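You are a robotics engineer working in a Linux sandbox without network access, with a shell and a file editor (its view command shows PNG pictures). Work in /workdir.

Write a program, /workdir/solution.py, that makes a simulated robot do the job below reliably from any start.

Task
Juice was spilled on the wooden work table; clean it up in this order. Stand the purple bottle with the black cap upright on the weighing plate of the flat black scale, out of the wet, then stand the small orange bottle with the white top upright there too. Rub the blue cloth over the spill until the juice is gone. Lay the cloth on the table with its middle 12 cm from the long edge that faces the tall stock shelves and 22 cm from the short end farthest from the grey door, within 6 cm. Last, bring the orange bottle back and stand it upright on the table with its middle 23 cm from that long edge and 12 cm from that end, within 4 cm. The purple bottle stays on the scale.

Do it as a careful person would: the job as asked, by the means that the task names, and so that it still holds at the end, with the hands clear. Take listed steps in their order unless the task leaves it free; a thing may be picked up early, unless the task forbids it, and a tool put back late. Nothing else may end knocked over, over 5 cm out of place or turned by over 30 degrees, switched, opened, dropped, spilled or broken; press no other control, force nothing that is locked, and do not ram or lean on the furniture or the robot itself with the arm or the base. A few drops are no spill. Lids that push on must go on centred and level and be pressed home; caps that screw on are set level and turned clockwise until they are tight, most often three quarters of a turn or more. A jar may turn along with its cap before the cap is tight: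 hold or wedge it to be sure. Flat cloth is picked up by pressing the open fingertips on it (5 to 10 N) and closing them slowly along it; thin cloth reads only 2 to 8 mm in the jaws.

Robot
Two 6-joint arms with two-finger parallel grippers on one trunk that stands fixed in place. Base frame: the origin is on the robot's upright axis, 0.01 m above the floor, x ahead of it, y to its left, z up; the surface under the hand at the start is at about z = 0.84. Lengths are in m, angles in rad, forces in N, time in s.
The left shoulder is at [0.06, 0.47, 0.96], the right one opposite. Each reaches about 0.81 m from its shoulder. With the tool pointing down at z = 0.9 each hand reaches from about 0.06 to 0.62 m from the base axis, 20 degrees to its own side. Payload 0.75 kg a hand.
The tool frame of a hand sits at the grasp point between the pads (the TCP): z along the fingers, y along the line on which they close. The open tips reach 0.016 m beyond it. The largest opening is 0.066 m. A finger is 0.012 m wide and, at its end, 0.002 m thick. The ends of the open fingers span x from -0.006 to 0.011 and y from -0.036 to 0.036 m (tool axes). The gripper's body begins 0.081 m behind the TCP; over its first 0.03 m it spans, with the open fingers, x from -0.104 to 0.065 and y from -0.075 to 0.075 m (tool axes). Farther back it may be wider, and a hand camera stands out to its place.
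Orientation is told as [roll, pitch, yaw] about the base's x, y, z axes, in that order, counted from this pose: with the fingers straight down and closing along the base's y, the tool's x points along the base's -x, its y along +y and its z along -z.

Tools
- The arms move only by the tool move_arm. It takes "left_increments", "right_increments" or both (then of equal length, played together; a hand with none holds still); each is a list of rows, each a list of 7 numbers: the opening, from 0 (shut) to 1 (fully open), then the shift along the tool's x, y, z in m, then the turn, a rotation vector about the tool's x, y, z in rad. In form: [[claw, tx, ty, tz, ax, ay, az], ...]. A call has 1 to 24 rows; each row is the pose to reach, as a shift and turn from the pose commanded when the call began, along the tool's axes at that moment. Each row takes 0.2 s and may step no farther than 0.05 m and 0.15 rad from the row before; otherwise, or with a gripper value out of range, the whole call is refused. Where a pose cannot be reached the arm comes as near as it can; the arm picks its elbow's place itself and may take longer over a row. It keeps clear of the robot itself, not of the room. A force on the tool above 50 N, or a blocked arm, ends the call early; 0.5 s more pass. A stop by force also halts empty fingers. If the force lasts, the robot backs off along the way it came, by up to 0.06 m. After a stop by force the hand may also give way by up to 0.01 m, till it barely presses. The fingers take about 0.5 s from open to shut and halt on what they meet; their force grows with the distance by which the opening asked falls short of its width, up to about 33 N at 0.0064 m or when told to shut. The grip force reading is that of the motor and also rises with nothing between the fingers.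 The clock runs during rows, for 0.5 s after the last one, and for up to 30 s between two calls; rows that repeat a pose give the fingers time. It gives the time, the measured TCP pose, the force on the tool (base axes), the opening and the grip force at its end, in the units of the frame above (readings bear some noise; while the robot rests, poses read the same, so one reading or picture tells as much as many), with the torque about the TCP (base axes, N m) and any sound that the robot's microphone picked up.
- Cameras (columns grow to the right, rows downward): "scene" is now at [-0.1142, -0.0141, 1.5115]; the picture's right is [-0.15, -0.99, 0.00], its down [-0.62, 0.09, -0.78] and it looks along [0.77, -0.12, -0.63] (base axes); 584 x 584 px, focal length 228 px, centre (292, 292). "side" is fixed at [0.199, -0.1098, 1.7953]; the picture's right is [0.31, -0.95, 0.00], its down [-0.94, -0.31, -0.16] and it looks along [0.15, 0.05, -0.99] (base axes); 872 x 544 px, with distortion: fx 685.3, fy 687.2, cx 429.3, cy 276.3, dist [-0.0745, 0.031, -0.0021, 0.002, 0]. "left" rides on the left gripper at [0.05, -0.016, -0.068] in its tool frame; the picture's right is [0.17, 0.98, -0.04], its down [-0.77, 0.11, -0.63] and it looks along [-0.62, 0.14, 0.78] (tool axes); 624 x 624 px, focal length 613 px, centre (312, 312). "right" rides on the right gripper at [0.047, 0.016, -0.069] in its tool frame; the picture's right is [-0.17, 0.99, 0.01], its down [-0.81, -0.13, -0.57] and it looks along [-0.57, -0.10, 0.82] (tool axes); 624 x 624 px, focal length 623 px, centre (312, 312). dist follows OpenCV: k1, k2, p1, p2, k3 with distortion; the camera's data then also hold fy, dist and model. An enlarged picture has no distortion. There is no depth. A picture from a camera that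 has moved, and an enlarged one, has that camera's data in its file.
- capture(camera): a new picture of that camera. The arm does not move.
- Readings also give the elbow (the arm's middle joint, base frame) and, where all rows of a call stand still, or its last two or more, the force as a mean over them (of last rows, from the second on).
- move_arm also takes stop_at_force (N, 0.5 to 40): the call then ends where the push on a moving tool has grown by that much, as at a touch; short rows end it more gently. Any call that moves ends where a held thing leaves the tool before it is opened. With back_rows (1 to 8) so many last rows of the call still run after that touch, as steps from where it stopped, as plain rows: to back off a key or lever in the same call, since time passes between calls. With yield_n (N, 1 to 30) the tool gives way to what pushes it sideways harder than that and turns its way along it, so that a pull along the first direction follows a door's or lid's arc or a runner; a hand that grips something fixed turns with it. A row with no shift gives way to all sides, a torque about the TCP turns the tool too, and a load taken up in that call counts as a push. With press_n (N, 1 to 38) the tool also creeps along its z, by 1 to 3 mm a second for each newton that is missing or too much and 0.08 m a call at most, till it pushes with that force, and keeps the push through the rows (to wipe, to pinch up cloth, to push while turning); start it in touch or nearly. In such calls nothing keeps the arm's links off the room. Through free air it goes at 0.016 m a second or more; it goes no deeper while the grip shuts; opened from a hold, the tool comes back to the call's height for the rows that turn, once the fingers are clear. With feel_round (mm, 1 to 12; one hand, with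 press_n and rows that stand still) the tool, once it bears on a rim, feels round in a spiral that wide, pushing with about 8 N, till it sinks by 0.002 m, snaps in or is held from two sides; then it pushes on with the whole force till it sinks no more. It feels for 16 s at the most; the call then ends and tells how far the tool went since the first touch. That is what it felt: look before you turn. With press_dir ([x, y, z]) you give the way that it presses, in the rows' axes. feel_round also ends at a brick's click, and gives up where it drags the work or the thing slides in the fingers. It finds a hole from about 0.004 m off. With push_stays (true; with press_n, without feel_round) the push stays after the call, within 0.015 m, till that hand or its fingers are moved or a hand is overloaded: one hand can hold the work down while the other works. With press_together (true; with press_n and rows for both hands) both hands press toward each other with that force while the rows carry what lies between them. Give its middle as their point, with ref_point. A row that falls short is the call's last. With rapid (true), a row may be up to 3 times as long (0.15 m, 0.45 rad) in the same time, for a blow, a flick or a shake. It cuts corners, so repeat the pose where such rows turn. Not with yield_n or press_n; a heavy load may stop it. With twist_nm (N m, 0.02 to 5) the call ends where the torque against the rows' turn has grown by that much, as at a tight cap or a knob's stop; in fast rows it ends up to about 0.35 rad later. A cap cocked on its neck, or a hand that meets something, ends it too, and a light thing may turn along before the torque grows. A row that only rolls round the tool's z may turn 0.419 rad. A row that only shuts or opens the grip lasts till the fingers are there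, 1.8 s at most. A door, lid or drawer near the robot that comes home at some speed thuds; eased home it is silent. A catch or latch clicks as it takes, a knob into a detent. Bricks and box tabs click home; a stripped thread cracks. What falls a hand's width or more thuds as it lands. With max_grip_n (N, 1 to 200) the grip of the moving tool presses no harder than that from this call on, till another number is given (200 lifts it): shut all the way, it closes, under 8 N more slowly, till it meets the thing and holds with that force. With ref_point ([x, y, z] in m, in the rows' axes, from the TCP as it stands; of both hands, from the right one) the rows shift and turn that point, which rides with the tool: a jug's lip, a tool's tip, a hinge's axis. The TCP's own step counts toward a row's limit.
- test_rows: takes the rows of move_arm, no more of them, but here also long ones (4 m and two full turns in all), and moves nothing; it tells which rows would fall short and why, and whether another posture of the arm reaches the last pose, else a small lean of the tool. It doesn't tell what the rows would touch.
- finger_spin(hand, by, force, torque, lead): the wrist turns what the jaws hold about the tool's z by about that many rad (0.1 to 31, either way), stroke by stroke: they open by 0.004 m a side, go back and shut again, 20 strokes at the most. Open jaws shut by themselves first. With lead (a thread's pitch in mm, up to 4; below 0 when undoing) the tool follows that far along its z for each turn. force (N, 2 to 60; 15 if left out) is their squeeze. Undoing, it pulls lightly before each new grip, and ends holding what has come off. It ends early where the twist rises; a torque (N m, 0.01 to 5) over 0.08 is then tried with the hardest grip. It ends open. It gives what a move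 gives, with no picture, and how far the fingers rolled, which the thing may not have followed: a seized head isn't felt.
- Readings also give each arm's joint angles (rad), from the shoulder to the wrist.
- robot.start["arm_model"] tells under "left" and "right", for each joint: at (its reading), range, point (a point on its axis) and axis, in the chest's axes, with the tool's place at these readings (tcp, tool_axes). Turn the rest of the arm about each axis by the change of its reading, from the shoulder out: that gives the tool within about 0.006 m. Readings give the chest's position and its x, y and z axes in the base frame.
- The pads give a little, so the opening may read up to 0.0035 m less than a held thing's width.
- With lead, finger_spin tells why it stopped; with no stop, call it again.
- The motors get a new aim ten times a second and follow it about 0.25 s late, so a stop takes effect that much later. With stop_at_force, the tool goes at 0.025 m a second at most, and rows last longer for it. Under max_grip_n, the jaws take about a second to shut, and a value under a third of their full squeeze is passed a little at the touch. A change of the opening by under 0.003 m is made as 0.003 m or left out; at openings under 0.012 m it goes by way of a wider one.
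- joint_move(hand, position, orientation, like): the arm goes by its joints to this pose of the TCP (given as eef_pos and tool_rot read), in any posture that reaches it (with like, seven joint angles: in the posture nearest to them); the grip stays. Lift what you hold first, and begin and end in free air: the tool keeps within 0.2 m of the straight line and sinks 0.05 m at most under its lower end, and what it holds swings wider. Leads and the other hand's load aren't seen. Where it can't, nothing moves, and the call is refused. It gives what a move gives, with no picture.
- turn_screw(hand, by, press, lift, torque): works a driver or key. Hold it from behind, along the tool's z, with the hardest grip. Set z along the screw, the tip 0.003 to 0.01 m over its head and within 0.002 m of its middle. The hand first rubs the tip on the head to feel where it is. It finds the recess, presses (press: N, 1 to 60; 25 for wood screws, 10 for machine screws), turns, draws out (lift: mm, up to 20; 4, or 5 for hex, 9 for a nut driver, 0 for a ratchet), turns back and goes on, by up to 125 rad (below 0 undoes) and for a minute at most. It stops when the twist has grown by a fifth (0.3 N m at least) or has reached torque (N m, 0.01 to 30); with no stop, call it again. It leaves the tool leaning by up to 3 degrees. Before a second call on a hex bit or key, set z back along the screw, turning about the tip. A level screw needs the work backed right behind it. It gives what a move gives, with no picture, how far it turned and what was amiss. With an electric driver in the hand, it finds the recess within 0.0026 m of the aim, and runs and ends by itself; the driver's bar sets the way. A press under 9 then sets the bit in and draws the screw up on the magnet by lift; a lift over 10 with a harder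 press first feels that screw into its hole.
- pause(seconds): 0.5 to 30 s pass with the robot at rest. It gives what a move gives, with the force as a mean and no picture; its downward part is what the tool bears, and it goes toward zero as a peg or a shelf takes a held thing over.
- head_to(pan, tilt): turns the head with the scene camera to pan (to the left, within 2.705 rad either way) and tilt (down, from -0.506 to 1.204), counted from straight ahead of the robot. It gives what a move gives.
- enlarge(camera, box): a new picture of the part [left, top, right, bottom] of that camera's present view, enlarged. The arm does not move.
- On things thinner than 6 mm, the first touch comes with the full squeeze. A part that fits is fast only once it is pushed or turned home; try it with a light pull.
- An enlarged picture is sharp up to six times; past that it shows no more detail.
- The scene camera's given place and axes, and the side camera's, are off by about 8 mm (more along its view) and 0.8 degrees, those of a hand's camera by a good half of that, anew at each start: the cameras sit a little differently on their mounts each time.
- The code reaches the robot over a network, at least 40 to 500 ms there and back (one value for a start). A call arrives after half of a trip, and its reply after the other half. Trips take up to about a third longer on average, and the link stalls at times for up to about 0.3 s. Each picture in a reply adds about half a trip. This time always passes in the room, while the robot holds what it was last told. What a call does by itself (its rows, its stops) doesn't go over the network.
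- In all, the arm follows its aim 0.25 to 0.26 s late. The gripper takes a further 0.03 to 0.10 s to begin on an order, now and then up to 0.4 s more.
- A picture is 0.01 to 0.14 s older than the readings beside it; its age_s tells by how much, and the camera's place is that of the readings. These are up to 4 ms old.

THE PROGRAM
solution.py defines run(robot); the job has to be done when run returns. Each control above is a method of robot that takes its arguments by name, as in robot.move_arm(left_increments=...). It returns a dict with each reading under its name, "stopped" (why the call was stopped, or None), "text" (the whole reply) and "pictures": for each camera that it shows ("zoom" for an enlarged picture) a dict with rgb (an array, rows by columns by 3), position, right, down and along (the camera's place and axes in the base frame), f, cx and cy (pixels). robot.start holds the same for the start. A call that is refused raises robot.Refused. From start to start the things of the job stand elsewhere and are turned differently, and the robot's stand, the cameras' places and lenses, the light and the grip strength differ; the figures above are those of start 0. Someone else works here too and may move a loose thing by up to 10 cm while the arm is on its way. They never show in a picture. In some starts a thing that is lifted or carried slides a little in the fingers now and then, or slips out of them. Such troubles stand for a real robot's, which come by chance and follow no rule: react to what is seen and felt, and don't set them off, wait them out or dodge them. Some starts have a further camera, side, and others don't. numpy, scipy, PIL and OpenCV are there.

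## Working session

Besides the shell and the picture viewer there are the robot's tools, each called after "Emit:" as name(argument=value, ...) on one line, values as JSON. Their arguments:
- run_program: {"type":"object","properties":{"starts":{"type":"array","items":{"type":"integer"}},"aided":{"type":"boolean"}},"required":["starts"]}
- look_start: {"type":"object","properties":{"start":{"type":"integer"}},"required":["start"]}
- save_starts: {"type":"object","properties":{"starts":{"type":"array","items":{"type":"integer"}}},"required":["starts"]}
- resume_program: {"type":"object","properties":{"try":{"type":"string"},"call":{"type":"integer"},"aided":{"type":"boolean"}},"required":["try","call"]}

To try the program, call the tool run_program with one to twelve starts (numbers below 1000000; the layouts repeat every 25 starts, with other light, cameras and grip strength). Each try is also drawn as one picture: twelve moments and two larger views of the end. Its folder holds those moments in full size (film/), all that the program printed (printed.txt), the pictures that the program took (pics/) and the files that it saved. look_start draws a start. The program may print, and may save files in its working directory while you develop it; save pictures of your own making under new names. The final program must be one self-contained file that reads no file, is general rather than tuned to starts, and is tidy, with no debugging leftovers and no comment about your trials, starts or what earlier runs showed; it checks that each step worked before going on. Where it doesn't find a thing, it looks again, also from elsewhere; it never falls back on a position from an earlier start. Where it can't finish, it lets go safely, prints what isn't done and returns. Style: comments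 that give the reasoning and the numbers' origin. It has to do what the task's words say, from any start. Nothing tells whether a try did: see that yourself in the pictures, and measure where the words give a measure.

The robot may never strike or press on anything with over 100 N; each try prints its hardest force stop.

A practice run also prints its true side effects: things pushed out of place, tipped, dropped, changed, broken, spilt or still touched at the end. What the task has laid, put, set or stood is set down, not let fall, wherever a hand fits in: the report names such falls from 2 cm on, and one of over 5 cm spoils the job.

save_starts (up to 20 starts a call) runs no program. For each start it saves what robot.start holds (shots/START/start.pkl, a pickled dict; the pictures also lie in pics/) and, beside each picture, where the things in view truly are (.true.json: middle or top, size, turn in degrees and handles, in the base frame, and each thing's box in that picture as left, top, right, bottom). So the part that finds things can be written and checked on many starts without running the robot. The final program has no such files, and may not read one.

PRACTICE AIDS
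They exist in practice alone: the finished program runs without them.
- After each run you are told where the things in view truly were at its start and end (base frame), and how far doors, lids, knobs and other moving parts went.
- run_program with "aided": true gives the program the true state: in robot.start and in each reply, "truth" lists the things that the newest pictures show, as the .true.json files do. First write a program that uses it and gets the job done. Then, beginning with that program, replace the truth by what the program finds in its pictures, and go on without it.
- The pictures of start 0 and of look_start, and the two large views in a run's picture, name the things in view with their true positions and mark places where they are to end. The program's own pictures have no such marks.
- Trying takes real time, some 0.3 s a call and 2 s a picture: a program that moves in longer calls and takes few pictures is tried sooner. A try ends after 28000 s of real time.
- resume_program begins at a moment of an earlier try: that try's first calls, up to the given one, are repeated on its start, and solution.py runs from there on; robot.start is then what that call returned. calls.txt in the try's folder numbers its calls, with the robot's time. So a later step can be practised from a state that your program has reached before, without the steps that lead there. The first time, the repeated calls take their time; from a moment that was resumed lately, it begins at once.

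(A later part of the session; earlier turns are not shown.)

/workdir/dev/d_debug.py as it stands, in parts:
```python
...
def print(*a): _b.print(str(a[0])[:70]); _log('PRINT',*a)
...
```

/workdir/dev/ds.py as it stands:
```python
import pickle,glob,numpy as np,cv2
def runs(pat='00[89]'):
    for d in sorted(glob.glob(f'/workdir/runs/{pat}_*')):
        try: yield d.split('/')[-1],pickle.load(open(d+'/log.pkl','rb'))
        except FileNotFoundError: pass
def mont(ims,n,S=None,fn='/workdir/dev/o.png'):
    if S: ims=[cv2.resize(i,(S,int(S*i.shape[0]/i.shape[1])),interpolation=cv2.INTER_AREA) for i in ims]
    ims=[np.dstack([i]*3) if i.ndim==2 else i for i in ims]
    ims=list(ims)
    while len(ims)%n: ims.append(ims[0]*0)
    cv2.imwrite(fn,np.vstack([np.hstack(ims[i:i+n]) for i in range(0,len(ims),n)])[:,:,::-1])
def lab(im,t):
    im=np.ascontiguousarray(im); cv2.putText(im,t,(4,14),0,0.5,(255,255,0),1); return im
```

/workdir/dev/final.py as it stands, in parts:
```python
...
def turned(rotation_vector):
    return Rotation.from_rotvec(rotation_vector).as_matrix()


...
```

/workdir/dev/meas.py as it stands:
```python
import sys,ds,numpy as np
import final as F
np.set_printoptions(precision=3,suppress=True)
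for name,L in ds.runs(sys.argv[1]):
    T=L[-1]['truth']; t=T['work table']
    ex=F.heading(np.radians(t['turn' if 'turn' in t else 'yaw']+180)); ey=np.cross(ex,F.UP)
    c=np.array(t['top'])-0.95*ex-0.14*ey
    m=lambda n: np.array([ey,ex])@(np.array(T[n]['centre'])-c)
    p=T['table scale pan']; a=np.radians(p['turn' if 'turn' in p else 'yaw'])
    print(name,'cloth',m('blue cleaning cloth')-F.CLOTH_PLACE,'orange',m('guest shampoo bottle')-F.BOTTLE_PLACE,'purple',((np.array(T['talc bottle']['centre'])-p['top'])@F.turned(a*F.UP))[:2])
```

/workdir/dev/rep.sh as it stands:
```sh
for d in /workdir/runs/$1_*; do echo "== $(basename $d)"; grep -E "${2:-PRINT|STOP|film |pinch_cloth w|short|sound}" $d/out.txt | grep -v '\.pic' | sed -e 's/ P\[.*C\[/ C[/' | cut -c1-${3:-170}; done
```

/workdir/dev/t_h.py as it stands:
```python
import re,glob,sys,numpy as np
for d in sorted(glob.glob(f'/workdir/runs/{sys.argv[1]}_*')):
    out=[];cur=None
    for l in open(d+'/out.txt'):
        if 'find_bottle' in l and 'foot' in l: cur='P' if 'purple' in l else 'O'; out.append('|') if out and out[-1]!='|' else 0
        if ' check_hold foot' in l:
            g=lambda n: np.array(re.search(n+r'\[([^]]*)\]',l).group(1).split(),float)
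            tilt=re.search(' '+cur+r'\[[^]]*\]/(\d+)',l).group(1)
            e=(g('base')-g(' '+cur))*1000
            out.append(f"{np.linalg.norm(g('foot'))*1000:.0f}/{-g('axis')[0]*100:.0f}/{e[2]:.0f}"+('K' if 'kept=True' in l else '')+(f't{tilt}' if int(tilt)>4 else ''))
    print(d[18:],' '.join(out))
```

```bash
cd /workdir/dev && sh rep.sh 027; python3 meas.py 027; python3 t_h.py 027; for d in ../runs/027_*; do echo $d; grep -E "\.mv.*(glide|touch_down|close_on|work_fingers<set)" $d/out.txt | grep -v draw_cloth | grep -v land_on| grep -v "<wipe" | sed -e 's/ C\[.*//' | cut -c1-170; done
```

```text
== 027_start103
 193.7 pinch_cloth w=0.002 C[0.541 0.036]/0.74
 259.5 film 2.5 C[0.391 0.235]/0.56
 353.7 PRINT The job is done.
== 027_start112
 245.9 pinch_cloth w=0.0021 C[0.458 -0.009]/0.59
 313.9 film 2.4 C[0.408 0.202]/0.32
 425.8 PRINT The job is done.
== 027_start130
 237.3 pinch_cloth w=0.0021 C[0.462 -0.045]/0.48
 294.4 film 2.8 C[0.429 0.131]/0.44
 386.0 PRINT The job is done.
== 027_start131
 258.8 .mv l work_fingers<pinch_cloth<wipe 22 [ 0.454 -0.015  0.87 ] f 8 w 0.0124  C[0.457 -0.013]/0.77 STOP stopped in row 17 (left hand): the held thing left the tool; 
 263.1 pinch_cloth w=0.0022 C[0.458 -0.012]/0.78
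 318.2 film 2.6 C[0.446 0.188]/0.57
 409.2 PRINT The job is done.
027_start103 cloth [ 0.    -0.013] orange [-0.004  0.005] purple [-0.026  0.027]
027_start112 cloth [-0.004 -0.015] orange [-0.017 -0.   ] purple [-0.027  0.031]
027_start130 cloth [ 0.006 -0.012] orange [0.015 0.007] purple [-0.025  0.021]
027_start131 cloth [-0.     0.006] orange [0.005 0.004] purple [-0.028  0.03 ]
start103 69/9/0 69/9/-1K 69/9/0K 69/9/0K | 26/34/0K 26/34/0K 26/34/-1K 26/34/-2K | 27/33/1K 27/33/1K 27/33/2K | 27/59/-2K 27/59/0K 27/59/0K 27/59/-1K 27/59/0K |
start112 55/9/1K 55/9/1K 55/9/1K | 27/32/-1K 27/32/-1K 27/32/1K | 27/33/0K 27/33/0K 27/33/0K | 27/51/-1K 27/51/0K 27/51/-1K 27/51/-1K 27/51/2K |
start130 57/9/1K 57/9/1K 57/9/0K | 24/58/4K 24/58/3K 24/58/4K 24/58/4K 24/58/4K | 27/31/1K 27/31/2K 27/31/1K 27/31/0K |
start131 58/8/1K 58/8/-1K 58/8/0K | 28/34/0K 28/34/0K 28/34/0K | 26/32/0K 26/32/1K 26/32/-1K | 27/39/-1K 27/39/-1K 27/39/0K 27/39/2K |
../runs/027_start103
  28.5 .mv r close_on<move_bottle<stand 4 [0.309 0.001 0.934] f 8 w 0.0661  P[0.306 0.005 0.856]/0 O[0.360 0.280 0.856]/0
  29.6 .mv r close_on<move_bottle<stand 3 [0.31  0.002 0.914] f 8 w 0.0661  P[0.306 0.005 0.856]/0 O[0.360 0.280 0.856]/0
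  30.6 .mv r trim<close_on<move_bottle 1 [0.309 0.002 0.913] f 8 w 0.0661  P[0.306 0.005 0.856]/0 O[0.360 0.280 0.856]/0
  31.9 .mv r close_on<move_bottle<stand 1 [0.307 0.003 0.913] f 5 w 0.0456  P[0.305 0.005 0.856]/0 O[0.360 0.280 0.856]/0
  36.5 .mv r glide<carry<move_bottle 20 [ 0.365 -0.117  0.945] f 20 w 0.0451  P[0.364 -0.115 0.877]/1 O[0.360 0.280 0.856]/0
  39.8 .mv r glide<carry<move_bottle 12 [ 0.399 -0.189  0.96 ] f 19 w 0.0451  P[0.398 -0.187 0.891]/1 O[0.360 0.280 0.856]/0
  42.6 .mv r glide<carry<move_bottle 10 [ 0.429 -0.253  0.96 ] f 19 w 0.0451  P[0.429 -0.252 0.891]/1 O[0.360 0.280 0.856]/0
  44.4 .mv r glide<carry<move_bottle 5 [ 0.435 -0.263  0.959] f 13 w 0.0451  P[0.434 -0.262 0.890]/1 O[0.360 0.280 0.856]/0
  45.8 .mv r glide<set_down<carry 3 [ 0.434 -0.264  0.944] f 6 w 0.0451  P[0.433 -0.263 0.876]/1 O[0.360 0.280 0.856]/0
  47.9 .mv r touch_down<set_down<carry 8 [ 0.435 -0.263  0.942] f 7 w 0.0451  P[0.435 -0.262 0.874]/0 O[0.360 0.280 0.856]/0
  49.3 .mv r touch_down<set_down<carry 4 [ 0.435 -0.263  0.942] f 9 w 0.0451  P[0.435 -0.262 0.874]/0 O[0.360 0.280 0.856]/0
  51.8 .mv r work_fingers<set_down<carry 5 [ 0.434 -0.263  0.942] f 7 w 0.0661  P[0.434 -0.262 0.874]/0 O[0.360 0.280 0.856]/0
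  74.6 .mv l close_on<move_bottle<stand 3 [0.345 0.279 0.899] f 12 w 0.0661  P[0.434 -0.262 0.874]/0 O[0.360 0.280 0.856]/0
  76.0 .mv l close_on<move_bottle<stand 4 [0.353 0.273 0.88 ] f 7 w 0.0661  P[0.434 -0.262 0.874]/0 O[0.360 0.280 0.856]/0
  76.9 .mv l trim<close_on<move_bottle 1 [0.355 0.273 0.882] f 14 w 0.0661  P[0.434 -0.262 0.874]/0 O[0.360 0.280 0.856]/0
  78.9 .mv l close_on<move_bottle<stand 1 [0.356 0.273 0.882] f 11 w 0.0325  P[0.434 -0.262 0.874]/0 O[0.359 0.278 0.856]/0
  81.6 .mv l glide<carry<move_bottle 11 [0.353 0.196 0.893] f 14 w 0.0325  P[0.434 -0.262 0.874]/0 O[0.356 0.201 0.867]/0
  84.3 .mv l glide<carry<move_bottle 10 [0.352 0.117 0.894] f 16 w 0.0325  P[0.434 -0.262 0.874]/0 O[0.356 0.123 0.868]/1
  87.0 .mv l glide<carry<move_bottle 10 [0.349 0.039 0.891] f 19 w 0.0325  P[0.434 -0.262 0.874]/0 O[0.353 0.045 0.866]/1
  89.5 .mv l glide<carry<move_bottle 9 [ 0.344 -0.011  0.89 ] f 20 w 0.0325  P[0.434 -0.262 0.874]/0 O[0.348 -0.005 0.866]/1
  90.6 .mv l glide<set_down<carry 2 [ 0.343 -0.009  0.881] f 8 w 0.0325  P[0.434 -0.262 0.874]/0 O[0.348 -0.003 0.857]/1
  92.8 .mv l touch_down<set_down<carry 8 [ 0.344 -0.01   0.88 ] f 11 w 0.0325  P[0.434 -0.262 0.874]/0 O[0.348 -0.004 0.856]/1
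  94.1 .mv l touch_down<set_down<carry 4 [ 0.344 -0.01   0.88 ] f 9 w 0.0325  P[0.434 -0.262 0.874]/0 O[0.348 -0.004 0.856]/1
  96.5 .mv l work_fingers<set_down<carry 5 [ 0.343 -0.01   0.88 ] f 6 w 0.0661  P[0.434 -0.262 0.874]/0 O[0.348 -0.005 0.856]/0
 117.5 .mv r close_on<move_bottle<stand 3 [ 0.343 -0.018  0.894] f 16 w 0.0661  P[0.434 -0.262 0.874]/0 O[0.348 -0.005 0.856]/0
 118.9 .mv r close_on<move_bottle<stand 4 [ 0.347 -0.012  0.875] f 17 w 0.0661  P[0.434 -0.262 0.874]/0 O[0.348 -0.005 0.856]/0
 119.8 .mv r trim<close_on<move_bottle 1 [ 0.35  -0.005  0.881] f 18 w 0.0661  P[0.434 -0.262 0.874]/0 O[0.348 -0.005 0.856]/0
 122.0 .mv r close_on<move_bottle<stand 1 [ 0.35  -0.005  0.881] f 17 w 0.0319  P[0.434 -0.262 0.874]/0 O[0.348 -0.005 0.856]/1
 125.9 .mv r glide<carry<move_bottle 17 [ 0.359 -0.136  0.91 ] f 16 w 0.0319  P[0.434 -0.262 0.874]/0 O[0.357 -0.135 0.882]/1
 128.7 .mv r glide<carry<move_bottle 10 [ 0.367 -0.215  0.911] f 16 w 0.0319  P[0.434 -0.262 0.874]/0 O[0.364 -0.213 0.883]/1
 130.3 .mv r glide<carry<move_bottle 4 [ 0.369 -0.225  0.91 ] f 16 w 0.0319  P[0.434 -0.262 0.874]/0 O[0.366 -0.223 0.882]/1
 131.5 .mv r glide<set_down<carry 2 [ 0.368 -0.225  0.902] f 9 w 0.0319  P[0.434 -0.262 0.874]/0 O[0.366 -0.224 0.874]/1
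 133.6 .mv r touch_down<set_down<carry 8 [ 0.369 -0.225  0.902] f 9 w 0.0319  P[0.434 -0.262 0.874]/0 O[0.366 -0.223 0.874]/0
 136.1 .mv r work_fingers<set_down<carry 5 [ 0.369 -0.226  0.901] f 5 w 0.0658  P[0.434 -0.262 0.874]/0 O[0.366 -0.223 0.874]/0
 303.8 .mv r close_on<move_bottle<stand 3 [ 0.356 -0.231  0.918] f 7 w 0.0658  P[0.434 -0.262 0.874]/0 O[0.366 -0.223 0.874]/0
 305.2 .mv r close_on<move_bottle<stand 4 [ 0.364 -0.228  0.897] f 10 w 0.0658  P[0.434 -0.262 0.874]/0 O[0.366 -0.223 0.874]/0
 306.1 .mv r trim<close_on<move_bottle 1 [ 0.37  -0.227  0.9  ] f 13 w 0.0658  P[0.434 -0.262 0.874]/0 O[0.366 -0.223 0.874]/0
 308.1 .mv r close_on<move_bottle<stand 1 [ 0.372 -0.226  0.9  ] f 10 w 0.0316  P[0.434 -0.262 0.874]/0 O[0.367 -0.225 0.874]/1
 311.1 .mv r glide<carry<move_bottle 11 [ 0.377 -0.148  0.91 ] f 12 w 0.0316  P[0.434 -0.262 0.874]/0 O[0.372 -0.147 0.885]/1
 314.8 .mv r glide<carry<move_bottle 15 [ 0.382 -0.054  0.893] f 14 w 0.0316  P[0.434 -0.262 0.874]/0 O[0.377 -0.053 0.866]/1
 317.6 .mv r glide<carry<move_bottle 11 [0.385 0.022 0.889] f 18 w 0.0316  P[0.434 -0.262 0.874]/0 O[0.382 0.023 0.863]/1
 320.5 .mv r glide<carry<move_bottle 11 [0.391 0.101 0.891] f 24 w 0.0316  P[0.434 -0.262 0.874]/0 O[0.388 0.101 0.864]/2
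 322.8 .mv r glide<carry<move_bottle 8 [0.393 0.141 0.889] f 30 w 0.0316  P[0.434 -0.262 0.874]/0 O[0.390 0.141 0.863]/2
 323.9 .mv r glide<set_down<carry 2 [0.391 0.14  0.882] f 31 w 0.0316  P[0.434 -0.262 0.874]/0 O[0.388 0.140 0.856]/2
 326.1 .mv r touch_down<set_down<carry 8 [0.392 0.144 0.882] f 25 w 0.0316  P[0.434 -0.262 0.874]/0 O[0.390 0.143 0.856]/1
 329.6 .mv r work_fingers<set_down<carry 5 [0.392 0.143 0.882] f 5 w 0.0655  P[0.434 -0.262 0.874]/0 O[0.391 0.143 0.856]/0
../runs/027_start112
  40.1 .mv r close_on<move_bottle<stand 4 [ 0.418 -0.084  0.938] f 9 w 0.0659  P[0.417 -0.082 0.859]/0 O[0.424 0.185 0.859]/0
  41.5 .mv r close_on<move_bottle<stand 3 [ 0.42  -0.082  0.918] f 9 w 0.0659  P[0.417 -0.082 0.859]/0 O[0.424 0.185 0.859]/0
  43.9 .mv r close_on<move_bottle<stand 1 [ 0.42  -0.083  0.915] f 13 w 0.0445  P[0.418 -0.083 0.859]/0 O[0.424 0.185 0.859]/0
  47.4 .mv r glide<carry<move_bottle 13 [ 0.417 -0.16   0.947] f 21 w 0.0445  P[0.416 -0.160 0.890]/1 O[0.424 0.185 0.859]/0
  51.4 .mv r glide<carry<move_bottle 10 [ 0.416 -0.238  0.951] f 18 w 0.0441  P[0.415 -0.238 0.895]/0 O[0.424 0.185 0.859]/0
  54.9 .mv r glide<carry<move_bottle 7 [ 0.417 -0.285  0.95 ] f 18 w 0.0441  P[0.416 -0.285 0.894]/0 O[0.424 0.185 0.859]/0
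  57.6 .mv r glide<set_down<carry 3 [ 0.416 -0.286  0.935] f 7 w 0.0441  P[0.415 -0.287 0.878]/1 O[0.424 0.185 0.859]/0
  60.0 .mv r touch_down<set_down<carry 8 [ 0.418 -0.286  0.933] f 6 w 0.0441  P[0.416 -0.286 0.877]/0 O[0.424 0.185 0.859]/0
  61.7 .mv r touch_down<set_down<carry 4 [ 0.418 -0.286  0.933] f 10 w 0.0441  P[0.416 -0.286 0.877]/0 O[0.424 0.185 0.859]/0
  65.7 .mv r work_fingers<set_down<carry 5 [ 0.418 -0.286  0.933] f 1 w 0.0657  P[0.416 -0.286 0.877]/0 O[0.424 0.185 0.859]/0
  98.3 .mv l close_on<move_bottle<stand 3 [0.415 0.196 0.897] f 15 w 0.0659  P[0.416 -0.286 0.877]/0 O[0.424 0.185 0.859]/0
 100.0 .mv l close_on<move_bottle<stand 4 [0.42  0.192 0.879] f 15 w 0.0659  P[0.416 -0.286 0.877]/0 O[0.424 0.185 0.859]/0
 101.7 .mv l trim<close_on<move_bottle 1 [0.427 0.188 0.885] f 16 w 0.0659  P[0.416 -0.286 0.877]/0 O[0.424 0.185 0.859]/0
 103.7 .mv l close_on<move_bottle<stand 1 [0.428 0.186 0.885] f 5 w 0.0319  P[0.416 -0.286 0.877]/0 O[0.425 0.185 0.859]/1
 106.8 .mv l glide<carry<move_bottle 11 [0.402 0.116 0.895] f 16 w 0.0319  P[0.416 -0.286 0.877]/0 O[0.399 0.114 0.868]/1
 110.5 .mv l glide<carry<move_bottle 11 [0.379 0.042 0.895] f 18 w 0.0319  P[0.416 -0.286 0.877]/0 O[0.376 0.041 0.868]/1
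 113.9 .mv l glide<carry<move_bottle 10 [ 0.356 -0.022  0.893] f 23 w 0.0319  P[0.416 -0.286 0.877]/0 O[0.353 -0.024 0.866]/1
 115.8 .mv l glide<set_down<carry 2 [ 0.356 -0.023  0.886] f 14 w 0.0319  P[0.416 -0.286 0.877]/0 O[0.353 -0.024 0.859]/1
 118.3 .mv l touch_down<set_down<carry 8 [ 0.356 -0.023  0.886] f 13 w 0.0319  P[0.416 -0.286 0.877]/0 O[0.353 -0.024 0.859]/1
 121.6 .mv l work_fingers<set_down<carry 5 [ 0.355 -0.022  0.886] f 2 w 0.0659  P[0.416 -0.286 0.877]/0 O[0.353 -0.024 0.859]/0
 140.7 .mv r close_on<move_bottle<stand 3 [ 0.345 -0.036  0.897] f 16 w 0.0657  P[0.416 -0.286 0.877]/0 O[0.353 -0.024 0.859]/0
 142.3 .mv r close_on<move_bottle<stand 4 [ 0.35  -0.03   0.879] f 17 w 0.0657  P[0.416 -0.286 0.877]/0 O[0.353 -0.024 0.859]/0
 144.0 .mv r trim<close_on<move_bottle 1 [ 0.354 -0.025  0.886] f 18 w 0.0657  P[0.416 -0.286 0.877]/0 O[0.353 -0.024 0.859]/0
 146.1 .mv r close_on<move_bottle<stand 1 [ 0.355 -0.024  0.886] f 12 w 0.0319  P[0.416 -0.286 0.877]/0 O[0.353 -0.024 0.859]/0
 150.4 .mv r glide<carry<move_bottle 17 [ 0.352 -0.154  0.917] f 18 w 0.0319  P[0.416 -0.286 0.877]/0 O[0.350 -0.153 0.890]/0
 154.7 .mv r glide<carry<move_bottle 11 [ 0.348 -0.225  0.917] f 15 w 0.0319  P[0.416 -0.286 0.877]/0 O[0.347 -0.224 0.891]/0
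 157.7 .mv r glide<carry<move_bottle 5 [ 0.35  -0.244  0.915] f 15 w 0.0319  P[0.416 -0.286 0.877]/0 O[0.348 -0.243 0.889]/0
 160.2 .mv r glide<set_down<carry 2 [ 0.349 -0.245  0.905] f 7 w 0.0319  P[0.416 -0.286 0.877]/0 O[0.347 -0.244 0.879]/0
 162.7 .mv r touch_down<set_down<carry 8 [ 0.351 -0.244  0.903] f 9 w 0.0319  P[0.416 -0.286 0.877]/0 O[0.349 -0.243 0.877]/0
 164.3 .mv r touch_down<set_down<carry 4 [ 0.351 -0.244  0.903] f 10 w 0.0319  P[0.416 -0.286 0.877]/0 O[0.349 -0.243 0.877]/0
 168.5 .mv r work_fingers<set_down<carry 5 [ 0.35  -0.245  0.903] f 3 w 0.0655  P[0.416 -0.286 0.877]/0 O[0.349 -0.244 0.877]/0
 365.8 .mv r close_on<move_bottle<stand 3 [ 0.338 -0.248  0.921] f 7 w 0.0655  P[0.416 -0.286 0.877]/0 O[0.349 -0.244 0.877]/0
 367.3 .mv r close_on<move_bottle<stand 3 [ 0.347 -0.246  0.902] f 6 w 0.0655  P[0.416 -0.286 0.877]/0 O[0.349 -0.244 0.877]/0
 370.0 .mv r close_on<move_bottle<stand 1 [ 0.348 -0.246  0.901] f 6 w 0.0319  P[0.416 -0.286 0.877]/0 O[0.349 -0.244 0.877]/0
 373.1 .mv r glide<carry<move_bottle 11 [ 0.361 -0.17   0.913] f 13 w 0.0319  P[0.416 -0.286 0.877]/0 O[0.362 -0.167 0.887]/0
 377.6 .mv r glide<carry<move_bottle 15 [ 0.374 -0.074  0.893] f 16 w 0.0319  P[0.416 -0.286 0.877]/0 O[0.375 -0.071 0.867]/1
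 381.3 .mv r glide<carry<move_bottle 11 [0.387 0.002 0.891] f 20 w 0.0319  P[0.416 -0.286 0.877]/0 O[0.387 0.005 0.865]/1
 385.0 .mv r glide<carry<move_bottle 11 [0.4   0.074 0.892] f 27 w 0.0319  P[0.416 -0.286 0.877]/0 O[0.400 0.077 0.866]/0
 387.6 .mv r glide<carry<move_bottle 6 [0.404 0.101 0.89 ] f 32 w 0.0317  P[0.416 -0.286 0.877]/0 O[0.404 0.104 0.862]/1
 389.5 .mv r glide<set_down<carry 2 [0.404 0.1   0.887] f 29 w 0.0317  P[0.416 -0.286 0.877]/0 O[0.403 0.103 0.859]/1
 392.0 .mv r touch_down<set_down<carry 8 [0.405 0.101 0.887] f 23 w 0.0317  P[0.416 -0.286 0.877]/0 O[0.404 0.105 0.859]/1
 395.4 .mv r work_fingers<set_down<carry 5 [0.405 0.101 0.887] f 5 w 0.0659  P[0.416 -0.286 0.877]/0 O[0.404 0.105 0.859]/0
../runs/027_start130
  46.9 .mv r close_on<move_bottle<stand 4 [ 0.392 -0.167  0.928] f 7 w 0.066  P[0.394 -0.168 0.848]/0 O[0.508 0.054 0.848]/0
  48.4 .mv r close_on<move_bottle<stand 3 [ 0.394 -0.166  0.907] f 6 w 0.066  P[0.394 -0.168 0.848]/0 O[0.508 0.054 0.848]/0
  50.7 .mv r close_on<move_bottle<stand 1 [ 0.393 -0.165  0.905] f 4 w 0.0456  P[0.395 -0.169 0.848]/0 O[0.508 0.054 0.848]/0
  54.2 .mv r glide<carry<move_bottle 13 [ 0.414 -0.24   0.937] f 19 w 0.0456  P[0.416 -0.243 0.880]/1 O[0.508 0.054 0.848]/0
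  58.4 .mv r glide<carry<move_bottle 10 [ 0.439 -0.313  0.937] f 19 w 0.0456  P[0.440 -0.315 0.879]/1 O[0.508 0.054 0.848]/0
  62.2 .mv r glide<carry<move_bottle 9 [ 0.458 -0.359  0.94 ] f 16 w 0.0456  P[0.459 -0.361 0.883]/0 O[0.508 0.054 0.848]/0
  64.8 .mv r glide<set_down<carry 3 [ 0.456 -0.361  0.924] f 6 w 0.0456  P[0.457 -0.362 0.866]/0 O[0.508 0.054 0.848]/0
  67.3 .mv r touch_down<set_down<carry 8 [ 0.457 -0.36   0.924] f 6 w 0.0456  P[0.458 -0.362 0.866]/0 O[0.508 0.054 0.848]/0
  70.2 .mv r work_fingers<set_down<carry 5 [ 0.454 -0.362  0.924] f 3 w 0.0654  P[0.457 -0.362 0.866]/0 O[0.508 0.054 0.848]/0
  96.8 .mv r close_on<move_bottle<stand 3 [0.494 0.044 0.869] f 22 w 0.0654  P[0.457 -0.362 0.866]/0 O[0.508 0.054 0.848]/0
  98.5 .mv r close_on<move_bottle<stand 4 [0.502 0.054 0.87 ] f 31 w 0.0654  P[0.457 -0.362 0.866]/0 O[0.508 0.054 0.848]/0
 100.2 .mv r trim<close_on<move_bottle 1 [0.505 0.057 0.875] f 31 w 0.0654  P[0.457 -0.362 0.866]/0 O[0.508 0.054 0.848]/0
 102.5 .mv r close_on<move_bottle<stand 1 [0.505 0.058 0.876] f 15 w 0.0318  P[0.457 -0.362 0.866]/0 O[0.509 0.054 0.848]/0
 105.5 .mv r glide<carry<move_bottle 11 [ 0.48  -0.019  0.88 ] f 25 w 0.0318  P[0.457 -0.362 0.866]/0 O[0.484 -0.023 0.853]/1
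 109.5 .mv r glide<carry<move_bottle 10 [ 0.458 -0.097  0.887] f 19 w 0.0318  P[0.457 -0.362 0.866]/0 O[0.462 -0.101 0.859]/1
 115.1 .mv r glide<carry<move_bottle 18 [ 0.418 -0.228  0.91 ] f 16 w 0.0318  P[0.457 -0.362 0.866]/0 O[0.422 -0.233 0.882]/1
 119.2 .mv r glide<carry<move_bottle 11 [ 0.396 -0.303  0.906] f 16 w 0.0318  P[0.457 -0.362 0.866]/0 O[0.400 -0.308 0.878]/1
 122.5 .mv r glide<carry<move_bottle 5 [ 0.393 -0.314  0.905] f 15 w 0.0318  P[0.457 -0.362 0.866]/0 O[0.397 -0.319 0.877]/1
 124.9 .mv r glide<set_down<carry 2 [ 0.392 -0.315  0.896] f 6 w 0.0318  P[0.457 -0.362 0.866]/0 O[0.396 -0.320 0.868]/2
 127.4 .mv r touch_down<set_down<carry 8 [ 0.395 -0.314  0.894] f 9 w 0.0318  P[0.457 -0.362 0.866]/0 O[0.398 -0.319 0.866]/2
 129.1 .mv r touch_down<set_down<carry 4 [ 0.395 -0.314  0.894] f 10 w 0.0318  P[0.457 -0.362 0.866]/0 O[0.398 -0.319 0.866]/2
 133.1 .mv r work_fingers<set_down<carry 5 [ 0.395 -0.314  0.895] f 3 w 0.0657  P[0.457 -0.362 0.866]/0 O[0.399 -0.320 0.866]/0
 326.7 .mv r close_on<move_bottle<stand 3 [ 0.385 -0.318  0.912] f 13 w 0.0657  P[0.457 -0.362 0.866]/0 O[0.399 -0.320 0.866]/0
 328.4 .mv r close_on<move_bottle<stand 4 [ 0.394 -0.318  0.894] f 10 w 0.0657  P[0.457 -0.362 0.866]/0 O[0.399 -0.320 0.866]/0
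 330.1 .mv r trim<close_on<move_bottle 1 [ 0.4   -0.318  0.894] f 13 w 0.0657  P[0.457 -0.362 0.866]/0 O[0.399 -0.320 0.866]/0
 332.7 .mv r close_on<move_bottle<stand 1 [ 0.4   -0.318  0.894] f 12 w 0.0321  P[0.457 -0.362 0.866]/0 O[0.399 -0.322 0.866]/0
 335.8 .mv r glide<carry<move_bottle 11 [ 0.41  -0.242  0.905] f 15 w 0.0321  P[0.457 -0.362 0.866]/0 O[0.409 -0.248 0.877]/1
 340.1 .mv r glide<carry<move_bottle 14 [ 0.419 -0.146  0.884] f 15 w 0.0321  P[0.457 -0.362 0.866]/0 O[0.419 -0.152 0.857]/1
 343.7 .mv r glide<carry<move_bottle 11 [ 0.429 -0.07   0.888] f 19 w 0.0318  P[0.457 -0.362 0.866]/0 O[0.429 -0.077 0.860]/1
 347.1 .mv r glide<carry<move_bottle 10 [0.436 0.005 0.887] f 26 w 0.0318  P[0.457 -0.362 0.866]/0 O[0.438 -0.002 0.859]/1
 349.0 .mv r glide<set_down<carry 2 [0.435 0.004 0.875] f 16 w 0.0318  P[0.457 -0.362 0.866]/0 O[0.436 -0.003 0.848]/1
 351.6 .mv r touch_down<set_down<carry 8 [0.435 0.004 0.875] f 11 w 0.0318  P[0.457 -0.362 0.866]/0 O[0.436 -0.003 0.848]/1
 355.7 .mv r work_fingers<set_down<carry 5 [0.435 0.004 0.875] f 14 w 0.0657  P[0.457 -0.362 0.866]/0 O[0.436 -0.003 0.848]/0
../runs/027_start131
  30.3 .mv r close_on<move_bottle<stand 4 [ 0.455 -0.092  0.924] f 13 w 0.066  P[0.453 -0.085 0.850]/0 O[0.519 0.127 0.850]/0
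  31.7 .mv r close_on<move_bottle<stand 3 [ 0.457 -0.09   0.91 ] f 7 w 0.066  P[0.453 -0.085 0.850]/0 O[0.519 0.127 0.850]/0
  33.3 .mv r trim<close_on<move_bottle 1 [ 0.455 -0.088  0.909] f 10 w 0.066  P[0.453 -0.085 0.850]/0 O[0.519 0.127 0.850]/0
  35.0 .mv r close_on<move_bottle<stand 1 [ 0.455 -0.088  0.909] f 16 w 0.0454  P[0.454 -0.085 0.850]/0 O[0.519 0.127 0.850]/0
  38.6 .mv r glide<carry<move_bottle 14 [ 0.454 -0.173  0.939] f 22 w 0.0454  P[0.453 -0.171 0.881]/1 O[0.519 0.127 0.850]/0
  42.5 .mv r glide<carry<move_bottle 10 [ 0.454 -0.25   0.945] f 19 w 0.0454  P[0.453 -0.249 0.888]/0 O[0.519 0.127 0.850]/0
  45.6 .mv r glide<carry<move_bottle 7 [ 0.455 -0.297  0.944] f 19 w 0.0454  P[0.454 -0.296 0.886]/0 O[0.519 0.127 0.850]/0
  48.0 .mv r glide<set_down<carry 3 [ 0.454 -0.298  0.928] f 6 w 0.0454  P[0.454 -0.296 0.870]/1 O[0.519 0.127 0.850]/0
  50.5 .mv r touch_down<set_down<carry 8 [ 0.456 -0.298  0.925] f 5 w 0.0454  P[0.456 -0.297 0.868]/0 O[0.519 0.127 0.850]/0
  52.1 .mv r touch_down<set_down<carry 4 [ 0.456 -0.298  0.925] f 10 w 0.0454  P[0.456 -0.297 0.868]/0 O[0.519 0.127 0.850]/0
  54.9 .mv r work_fingers<set_down<carry 5 [ 0.455 -0.298  0.924] f 7 w 0.0656  P[0.455 -0.297 0.868]/0 O[0.519 0.127 0.850]/0
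  79.9 .mv l close_on<move_bottle<stand 3 [0.511 0.135 0.89 ] f 21 w 0.066  P[0.455 -0.297 0.868]/0 O[0.519 0.127 0.850]/0
  81.5 .mv l close_on<move_bottle<stand 4 [0.515 0.132 0.87 ] f 20 w 0.066  P[0.455 -0.297 0.868]/0 O[0.519 0.127 0.850]/0
  83.1 .mv l trim<close_on<move_bottle 1 [0.52  0.129 0.878] f 21 w 0.066  P[0.455 -0.297 0.868]/0 O[0.519 0.127 0.850]/0
  84.8 .mv l close_on<move_bottle<stand 1 [0.521 0.128 0.879] f 5 w 0.0318  P[0.455 -0.297 0.868]/0 O[0.520 0.127 0.850]/0
  88.0 .mv l glide<carry<move_bottle 12 [0.473 0.067 0.887] f 19 w 0.0318  P[0.455 -0.297 0.868]/0 O[0.472 0.066 0.859]/0
  91.6 .mv l glide<carry<move_bottle 11 [0.426 0.002 0.889] f 24 w 0.0318  P[0.455 -0.297 0.868]/0 O[0.425 0.001 0.861]/1
  94.7 .mv l glide<carry<move_bottle 9 [ 0.39  -0.045  0.887] f 26 w 0.0318  P[0.455 -0.297 0.868]/0 O[0.389 -0.046 0.860]/0
  96.5 .mv l glide<set_down<carry 2 [ 0.388 -0.043  0.881] f 22 w 0.0318  P[0.455 -0.297 0.868]/0 O[0.387 -0.044 0.854]/0
  98.9 .mv l touch_down<set_down<carry 8 [ 0.389 -0.046  0.878] f 23 w 0.0318  P[0.455 -0.297 0.868]/0 O[0.388 -0.046 0.850]/1
 100.5 .mv l touch_down<set_down<carry 4 [ 0.389 -0.046  0.878] f 21 w 0.0318  P[0.455 -0.297 0.868]/0 O[0.388 -0.046 0.850]/1
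 103.4 .mv l work_fingers<set_down<carry 5 [ 0.389 -0.045  0.877] f 11 w 0.066  P[0.455 -0.297 0.868]/0 O[0.388 -0.047 0.850]/0
 129.5 .mv r close_on<move_bottle<stand 3 [ 0.384 -0.06   0.89 ] f 15 w 0.0656  P[0.455 -0.297 0.868]/0 O[0.388 -0.047 0.850]/0
 131.2 .mv r close_on<move_bottle<stand 4 [ 0.389 -0.054  0.871] f 17 w 0.0656  P[0.455 -0.297 0.868]/0 O[0.388 -0.047 0.850]/0
 132.7 .mv r trim<close_on<move_bottle 1 [ 0.392 -0.048  0.878] f 17 w 0.0656  P[0.455 -0.297 0.868]/0 O[0.388 -0.047 0.850]/0
 134.4 .mv r close_on<move_bottle<stand 1 [ 0.392 -0.048  0.878] f 11 w 0.0319  P[0.455 -0.297 0.868]/0 O[0.388 -0.047 0.850]/0
 138.7 .mv r glide<carry<move_bottle 17 [ 0.391 -0.164  0.906] f 16 w 0.0319  P[0.455 -0.297 0.868]/0 O[0.387 -0.162 0.880]/0
 142.7 .mv r glide<carry<move_bottle 10 [ 0.391 -0.242  0.91 ] f 10 w 0.0319  P[0.455 -0.297 0.868]/0 O[0.387 -0.240 0.883]/1
 145.5 .mv r glide<carry<move_bottle 5 [ 0.391 -0.252  0.906] f 16 w 0.0319  P[0.455 -0.297 0.868]/0 O[0.387 -0.250 0.880]/0
 147.8 .mv r glide<set_down<carry 2 [ 0.391 -0.254  0.897] f 6 w 0.0319  P[0.455 -0.297 0.868]/0 O[0.387 -0.252 0.871]/0
 150.2 .mv r touch_down<set_down<carry 8 [ 0.392 -0.253  0.894] f 8 w 0.0319  P[0.455 -0.297 0.868]/0 O[0.388 -0.251 0.868]/1
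 151.8 .mv r touch_down<set_down<carry 4 [ 0.392 -0.253  0.894] f 13 w 0.0319  P[0.455 -0.297 0.868]/0 O[0.388 -0.251 0.868]/1
 155.1 .mv r work_fingers<set_down<carry 5 [ 0.392 -0.254  0.894] f 3 w 0.0659  P[0.455 -0.297 0.868]/0 O[0.388 -0.251 0.868]/0
 354.6 .mv r close_on<move_bottle<stand 3 [ 0.378 -0.26   0.909] f 12 w 0.0659  P[0.455 -0.297 0.868]/0 O[0.388 -0.251 0.868]/0
 356.1 .mv r close_on<move_bottle<stand 3 [ 0.387 -0.259  0.891] f 12 w 0.0659  P[0.455 -0.297 0.868]/0 O[0.388 -0.251 0.868]/0
 357.6 .mv r trim<close_on<move_bottle 1 [ 0.393 -0.254  0.894] f 13 w 0.0659  P[0.455 -0.297 0.868]/0 O[0.388 -0.251 0.868]/0
 359.4 .mv r close_on<move_bottle<stand 1 [ 0.394 -0.254  0.894] f 6 w 0.0319  P[0.455 -0.297 0.868]/0 O[0.389 -0.251 0.868]/0
 362.4 .mv r glide<carry<move_bottle 11 [ 0.406 -0.177  0.905] f 15 w 0.0319  P[0.455 -0.297 0.868]/0 O[0.400 -0.174 0.879]/1
 366.9 .mv r glide<carry<move_bottle 15 [ 0.418 -0.08   0.886] f 15 w 0.0319  P[0.455 -0.297 0.868]/0 O[0.413 -0.078 0.859]/1
 370.4 .mv r glide<carry<move_bottle 11 [ 0.428 -0.006  0.884] f 21 w 0.0319  P[0.455 -0.297 0.868]/0 O[0.423 -0.005 0.857]/1
 373.8 .mv r glide<carry<move_bottle 10 [0.437 0.059 0.883] f 30 w 0.0319  P[0.455 -0.297 0.868]/0 O[0.432 0.060 0.854]/2
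 375.5 .mv r glide<set_down<carry 2 [0.435 0.058 0.878] f 29 w 0.0319  P[0.455 -0.297 0.868]/0 O[0.431 0.058 0.850]/1
 377.9 .mv r touch_down<set_down<carry 8 [0.436 0.059 0.879] f 26 w 0.0319  P[0.455 -0.297 0.868]/0 O[0.431 0.060 0.850]/2
 380.7 .mv r work_fingers<set_down<carry 5 [0.435 0.059 0.878] f 14 w 0.066  P[0.455 -0.297 0.868]/0 O[0.433 0.060 0.850]/0
```

```bash
cd /workdir/dev && cat > t_sc.py <<'E'
import sys,ds,numpy as np
for name,L in ds.runs(sys.argv[1]):
    last={}
    for e in L:
        for n in sys.argv[2:] or ['table scale']:
            t=e['truth'].get(n)
            if not t: continue
            c=np.array(t['centre'][:2])
            if n in last and np.linalg.norm(c-last[n][0])>0.0025: print(name,n,last[n][1],'->',e['t'],e['tag'],last[n][0],c)
            last[n]=(c,e['t'])
E
python3 t_sc.py 027; python3 t_sc.py 018
cat > t_f.py <<'E'
import sys,glob,pickle,numpy as np,collections
for d in sorted(glob.glob(f'/workdir/runs/{sys.argv[1]}_*')):
    F=collections.defaultdict(float)
    for l in open(d+'/out.txt'):
        if ' .mv ' in l:
            w=l.split()[3]; f=int(l.split(' f ')[1].split()[0]); F[w]=max(F[w],f)
    print(d[18:],sorted([(int(v),k) for k,v in F.items()])[::-1][:3])
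E
python3 t_f.py 027; python3 t_f.py 018
```

```text
027_start103 table scale 29.6 -> 36.5 check_hold<carry<move_bottle [ 0.404 -0.203] [ 0.405 -0.219]
start103 [(31, 'rise<let_go<free_hands'), (31, 'glide<set_down<carry'), (30, 'travel<land_on_cloth<pinch_cloth')]
start112 [(34, 'rise<let_go<free_hands'), (32, 'glide<carry<move_bottle'), (31, 'travel<land_on_cloth<pinch_cloth')]
start130 [(33, 'home_in<move_bottle<stand'), (31, 'trim<close_on<move_bottle'), (31, 'rise<let_go<free_hands')]
start131 [(31, 'rise<let_go<free_hands'), (30, 'glide<carry<move_bottle'), (29, 'glide<set_down<carry')]Traceback (most recent call last):
  File "/workdir/dev/t_f.py", line 6, in <module>
    w=l.split()[3]; f=int(l.split(' f ')[1].split()[0]); F[w]=max(F[w],f)
                          ~~~~~~~~~~~~~~^^^
IndexError: list index out of range
```

```bash
cd /workdir/dev && sed -n 1,60p ../runs/027_start103/out.txt | sed -e 's/ O\[.*//' | cut -c1-200 | grep -v "\.pic" | head -50; python3 - <<'E'
import pickle,numpy as np
np.set_printoptions(precision=3,suppress=True)
m,MV=pickle.load(open('/workdir/runs/027_start103/mv.pkl','rb'))
e=[e for e in MV if e['who'].startswith('glide<carry')][0]
for r in e['k']['right_increments']: print(e['aim']+e['axes']@r[1:4], np.array(r[4:]))
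print(e['r'])
E
```

```text
   2.4 .mv l park<free_hands<survey 9 [0.321 0.44  1.111] f 7 w 0.0661  P[0.306 0.005 0.856]/0
   5.5 .mv r park<free_hands<survey 9 [ 0.322 -0.439  1.113] f 7 w 0.0661  P[0.306 0.005 0.856]/0
   7.4 postures upright 0.80 lying 0.73
  12.3 .mv l face<posture<finder 11 [0.322 0.44  1.115] f 3 w 0.0661  P[0.306 0.005 0.856]/0
  14.9 .mv l park<posture<finder 10 [0.318 0.441 1.116] f 15 w 0.0661  P[0.306 0.005 0.856]/0
  15.7 sight_bottle left foot[0.352 0.307 0.85 ] axis[ 0.02 -0.05  1.  ] wrist[ 0.03 -0.06 -0.01] m=0.78
  15.7 sight_bottle left foot[0.324 0.301 0.867] axis[0.9  0.43 0.08] wrist[-0.01 -0.01 -0.02] m=0.14
  15.7 find_bottle orange foot[0.365 0.283 0.85 ] axis[0.02 0.01 1.  ] wrist[0. 0. 0.] m=0.80 meas[0.091 0.095] plate[0.503 0.066] P[0.306 0.005 0.856]/0
  15.7 postures upright 0.83 lying 0.50
  15.7 find_bottle purple foot[0.315 0.005 0.85 ] axis[-0.01 -0.    1.  ] wrist[0. 0. 0.] m=0.83 meas[0.367 0.037] plate[0.223 0.105] P[0.306 0.005 0.856]/0
  19.4 .mv r travel<home_in<move_bottle 10 [ 0.273 -0.078  1.063] f 19 w 0.0661  P[0.306 0.005 0.856]/0
  20.3 .mv r travel<home_in<move_bottle 2 [ 0.281 -0.062  1.038] f 6 w 0.0661  P[0.306 0.005 0.856]/0
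  21.7 .mv r calibrate<home_in<move_bottle 3 [ 0.28  -0.062  1.037] f 5 w 0.026  P[0.306 0.005 0.856]/0
  23.1 .mv r calibrate<home_in<move_bottle 3 [ 0.28  -0.062  1.037] f 7 w 0.0501  P[0.306 0.005 0.856]/0
  23.1 calibrate [-0.002  0.     0.002]
  24.4 .mv r home_in<move_bottle<stand 2 [ 0.28  -0.062  1.037] f 6 w 0.0661  P[0.306 0.005 0.856]/0
  24.4 fit_bottle right foot[0.313 0.002 0.857] axis[-0.01 -0.    1.  ] wrist[ 0.01 -0.01  0.  ] m=0.77
  24.4 fit_bottle scene foot[0.315 0.005 0.85 ] axis[-0.01 -0.    1.  ] wrist[0. 0. 0.] m=0.84
  25.8 .mv r home_in<move_bottle<stand 3 [ 0.293 -0.038  1.004] f 20 w 0.0661  P[0.306 0.005 0.856]/0
  25.8 fit_bottle right foot[0.309 0.004 0.858] axis[-0.01 -0.01  1.  ] wrist[ 0.   -0.01 -0.03] m=0.76
  27.1 .mv r move_bottle<stand<clear_purple 3 [0.309 0.001 0.993] f 25 w 0.0661  P[0.306 0.005 0.856]/0
  28.5 .mv r close_on<move_bottle<stand 4 [0.309 0.001 0.934] f 8 w 0.0661  P[0.306 0.005 0.856]/0
  29.6 .mv r close_on<move_bottle<stand 3 [0.31  0.002 0.914] f 8 w 0.0661  P[0.306 0.005 0.856]/0
  29.6 fit_bottle right foot[0.307 0.003 0.856] axis[0. 0. 1.] wrist[-0.    0.   -0.04] m=0.73
  30.6 .mv r trim<close_on<move_bottle 1 [0.309 0.002 0.913] f 8 w 0.0661  P[0.306 0.005 0.856]/0
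  31.9 .mv r close_on<move_bottle<stand 1 [0.307 0.003 0.913] f 5 w 0.0456  P[0.305 0.005 0.856]/0
  36.5 .mv r glide<carry<move_bottle 20 [ 0.365 -0.117  0.945] f 20 w 0.0451  P[0.364 -0.115 0.877]/1
  36.5 check_hold foot[ 0.006 -0.001  0.069] axis[-0.09 -0.   -1.  ] wrist[-0.    0.   -0.04] m=0.73 kept=False base[ 0.365 -0.118  0.876] P[0.364 -0.115 0.876]/1
  39.8 .mv r glide<carry<move_bottle 12 [ 0.399 -0.189  0.96 ] f 19 w 0.0451  P[0.398 -0.187 0.891]/1
  39.8 check_hold foot[ 0.006 -0.001  0.069] axis[-0.09 -0.   -1.  ] wrist[-0.    0.   -0.04] m=0.73 kept=True base[ 0.399 -0.189  0.89 ] P[0.398 -0.187 0.891]/1
  42.6 .mv r glide<carry<move_bottle 10 [ 0.429 -0.253  0.96 ] f 19 w 0.0451  P[0.429 -0.252 0.891]/1
  42.6 check_hold foot[ 0.006 -0.001  0.069] axis[-0.09 -0.   -1.  ] wrist[-0.    0.   -0.04] m=0.73 kept=True base[ 0.429 -0.254  0.891] P[0.429 -0.252 0.891]/1
  44.4 .mv r glide<carry<move_bottle 5 [ 0.435 -0.263  0.959] f 13 w 0.0451  P[0.434 -0.262 0.890]/1
  44.4 check_hold foot[ 0.006 -0.001  0.069] axis[-0.09 -0.   -1.  ] wrist[-0.    0.   -0.04] m=0.73 kept=True base[ 0.435 -0.263  0.89 ] P[0.434 -0.262 0.890]/1
  45.8 .mv r glide<set_down<carry 3 [ 0.434 -0.264  0.944] f 6 w 0.0451  P[0.433 -0.263 0.876]/1
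  47.9 .mv r touch_down<set_down<carry 8 [ 0.435 -0.263  0.942] f 7 w 0.0451  P[0.435 -0.262 0.874]/0
  49.3 .mv r touch_down<set_down<carry 4 [ 0.435 -0.263  0.942] f 9 w 0.0451  P[0.435 -0.262 0.874]/0
[0.309 0.008 0.939] [-0.001 -0.043  0.002]
[0.309 0.008 0.948] [-0.001 -0.043  0.002]
[0.309 0.007 0.956] [-0.001 -0.043  0.002]
[0.307 0.003 0.95 ] [-0.    -0.024  0.002]
[ 0.311 -0.005  0.95 ] [ 0.002 -0.024  0.021]
[ 0.315 -0.014  0.95 ] [ 0.004 -0.024  0.04 ]
[ 0.32  -0.023  0.949] [ 0.006 -0.024  0.058]
[ 0.324 -0.032  0.952] [ 0.008 -0.024  0.077]
[ 0.326 -0.036  0.955] [ 0.009 -0.024  0.087]
[ 0.328 -0.041  0.959] [ 0.01  -0.024  0.096]
[ 0.33  -0.045  0.963] [ 0.011 -0.024  0.105]
[ 0.332 -0.05   0.967] [ 0.012 -0.024  0.115]
[ 0.337 -0.058  0.966] [ 0.014 -0.024  0.133]
[ 0.341 -0.067  0.966] [ 0.016 -0.024  0.152]
[ 0.345 -0.076  0.966] [ 0.018 -0.024  0.171]
[ 0.35  -0.084  0.966] [ 0.02  -0.024  0.19 ]
[ 0.354 -0.093  0.966] [ 0.022 -0.024  0.209]
[ 0.358 -0.102  0.966] [ 0.024 -0.024  0.227]
[ 0.363 -0.111  0.965] [ 0.026 -0.024  0.246]
[ 0.367 -0.119  0.965] [ 0.028 -0.024  0.265]
{'stopped': None, 't': 36.5, 'right_eef_pos': [0.3651, -0.1172, 0.9449], 'right_tool_rot': [0.0, -0.08, 0.817], 'right_contact_force': [13.0, 15.8, -0.1], 'right_ft_torque': [-0.1, 0.29, -0.04], 'right_width': 0.0451, 'right_finger_force': 19.1, 'right_joint angles': [0.859, 0.356, 0.0, 1.471, -0.003, 1.236, 0.042], 'right_elbow': [0.165, -0.3478, 1.22], "right joints allow a turn about the tool's z of": [2.967, -2.967]}
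```

```bash
cd /workdir/dev && python3 - <<'E'
import ds,numpy as np,final as F
for name,L in ds.runs('027'):
    T=L[3]['truth']; b=T['table scale tare button']; s=T['table scale']
    a=np.radians(s['turn' if 'turn' in s else 'yaw']); print(b.get('size'), ((np.array(b['centre'])-s['centre'])@F.turned(a*F.UP)).round(3))
from PIL import Image
for name,L in ds.runs('027'):
    e=[e for e in L if e['tag'].startswith('overview')][0]; Image.fromarray(e['pic']['rgb']).save('o.png'); break
E
```

```text
None [ 0.054 -0.087  0.01 ]
None [ 0.055 -0.086  0.01 ]
None [ 0.055 -0.085  0.01 ]
None [ 0.056 -0.086  0.01 ]
```

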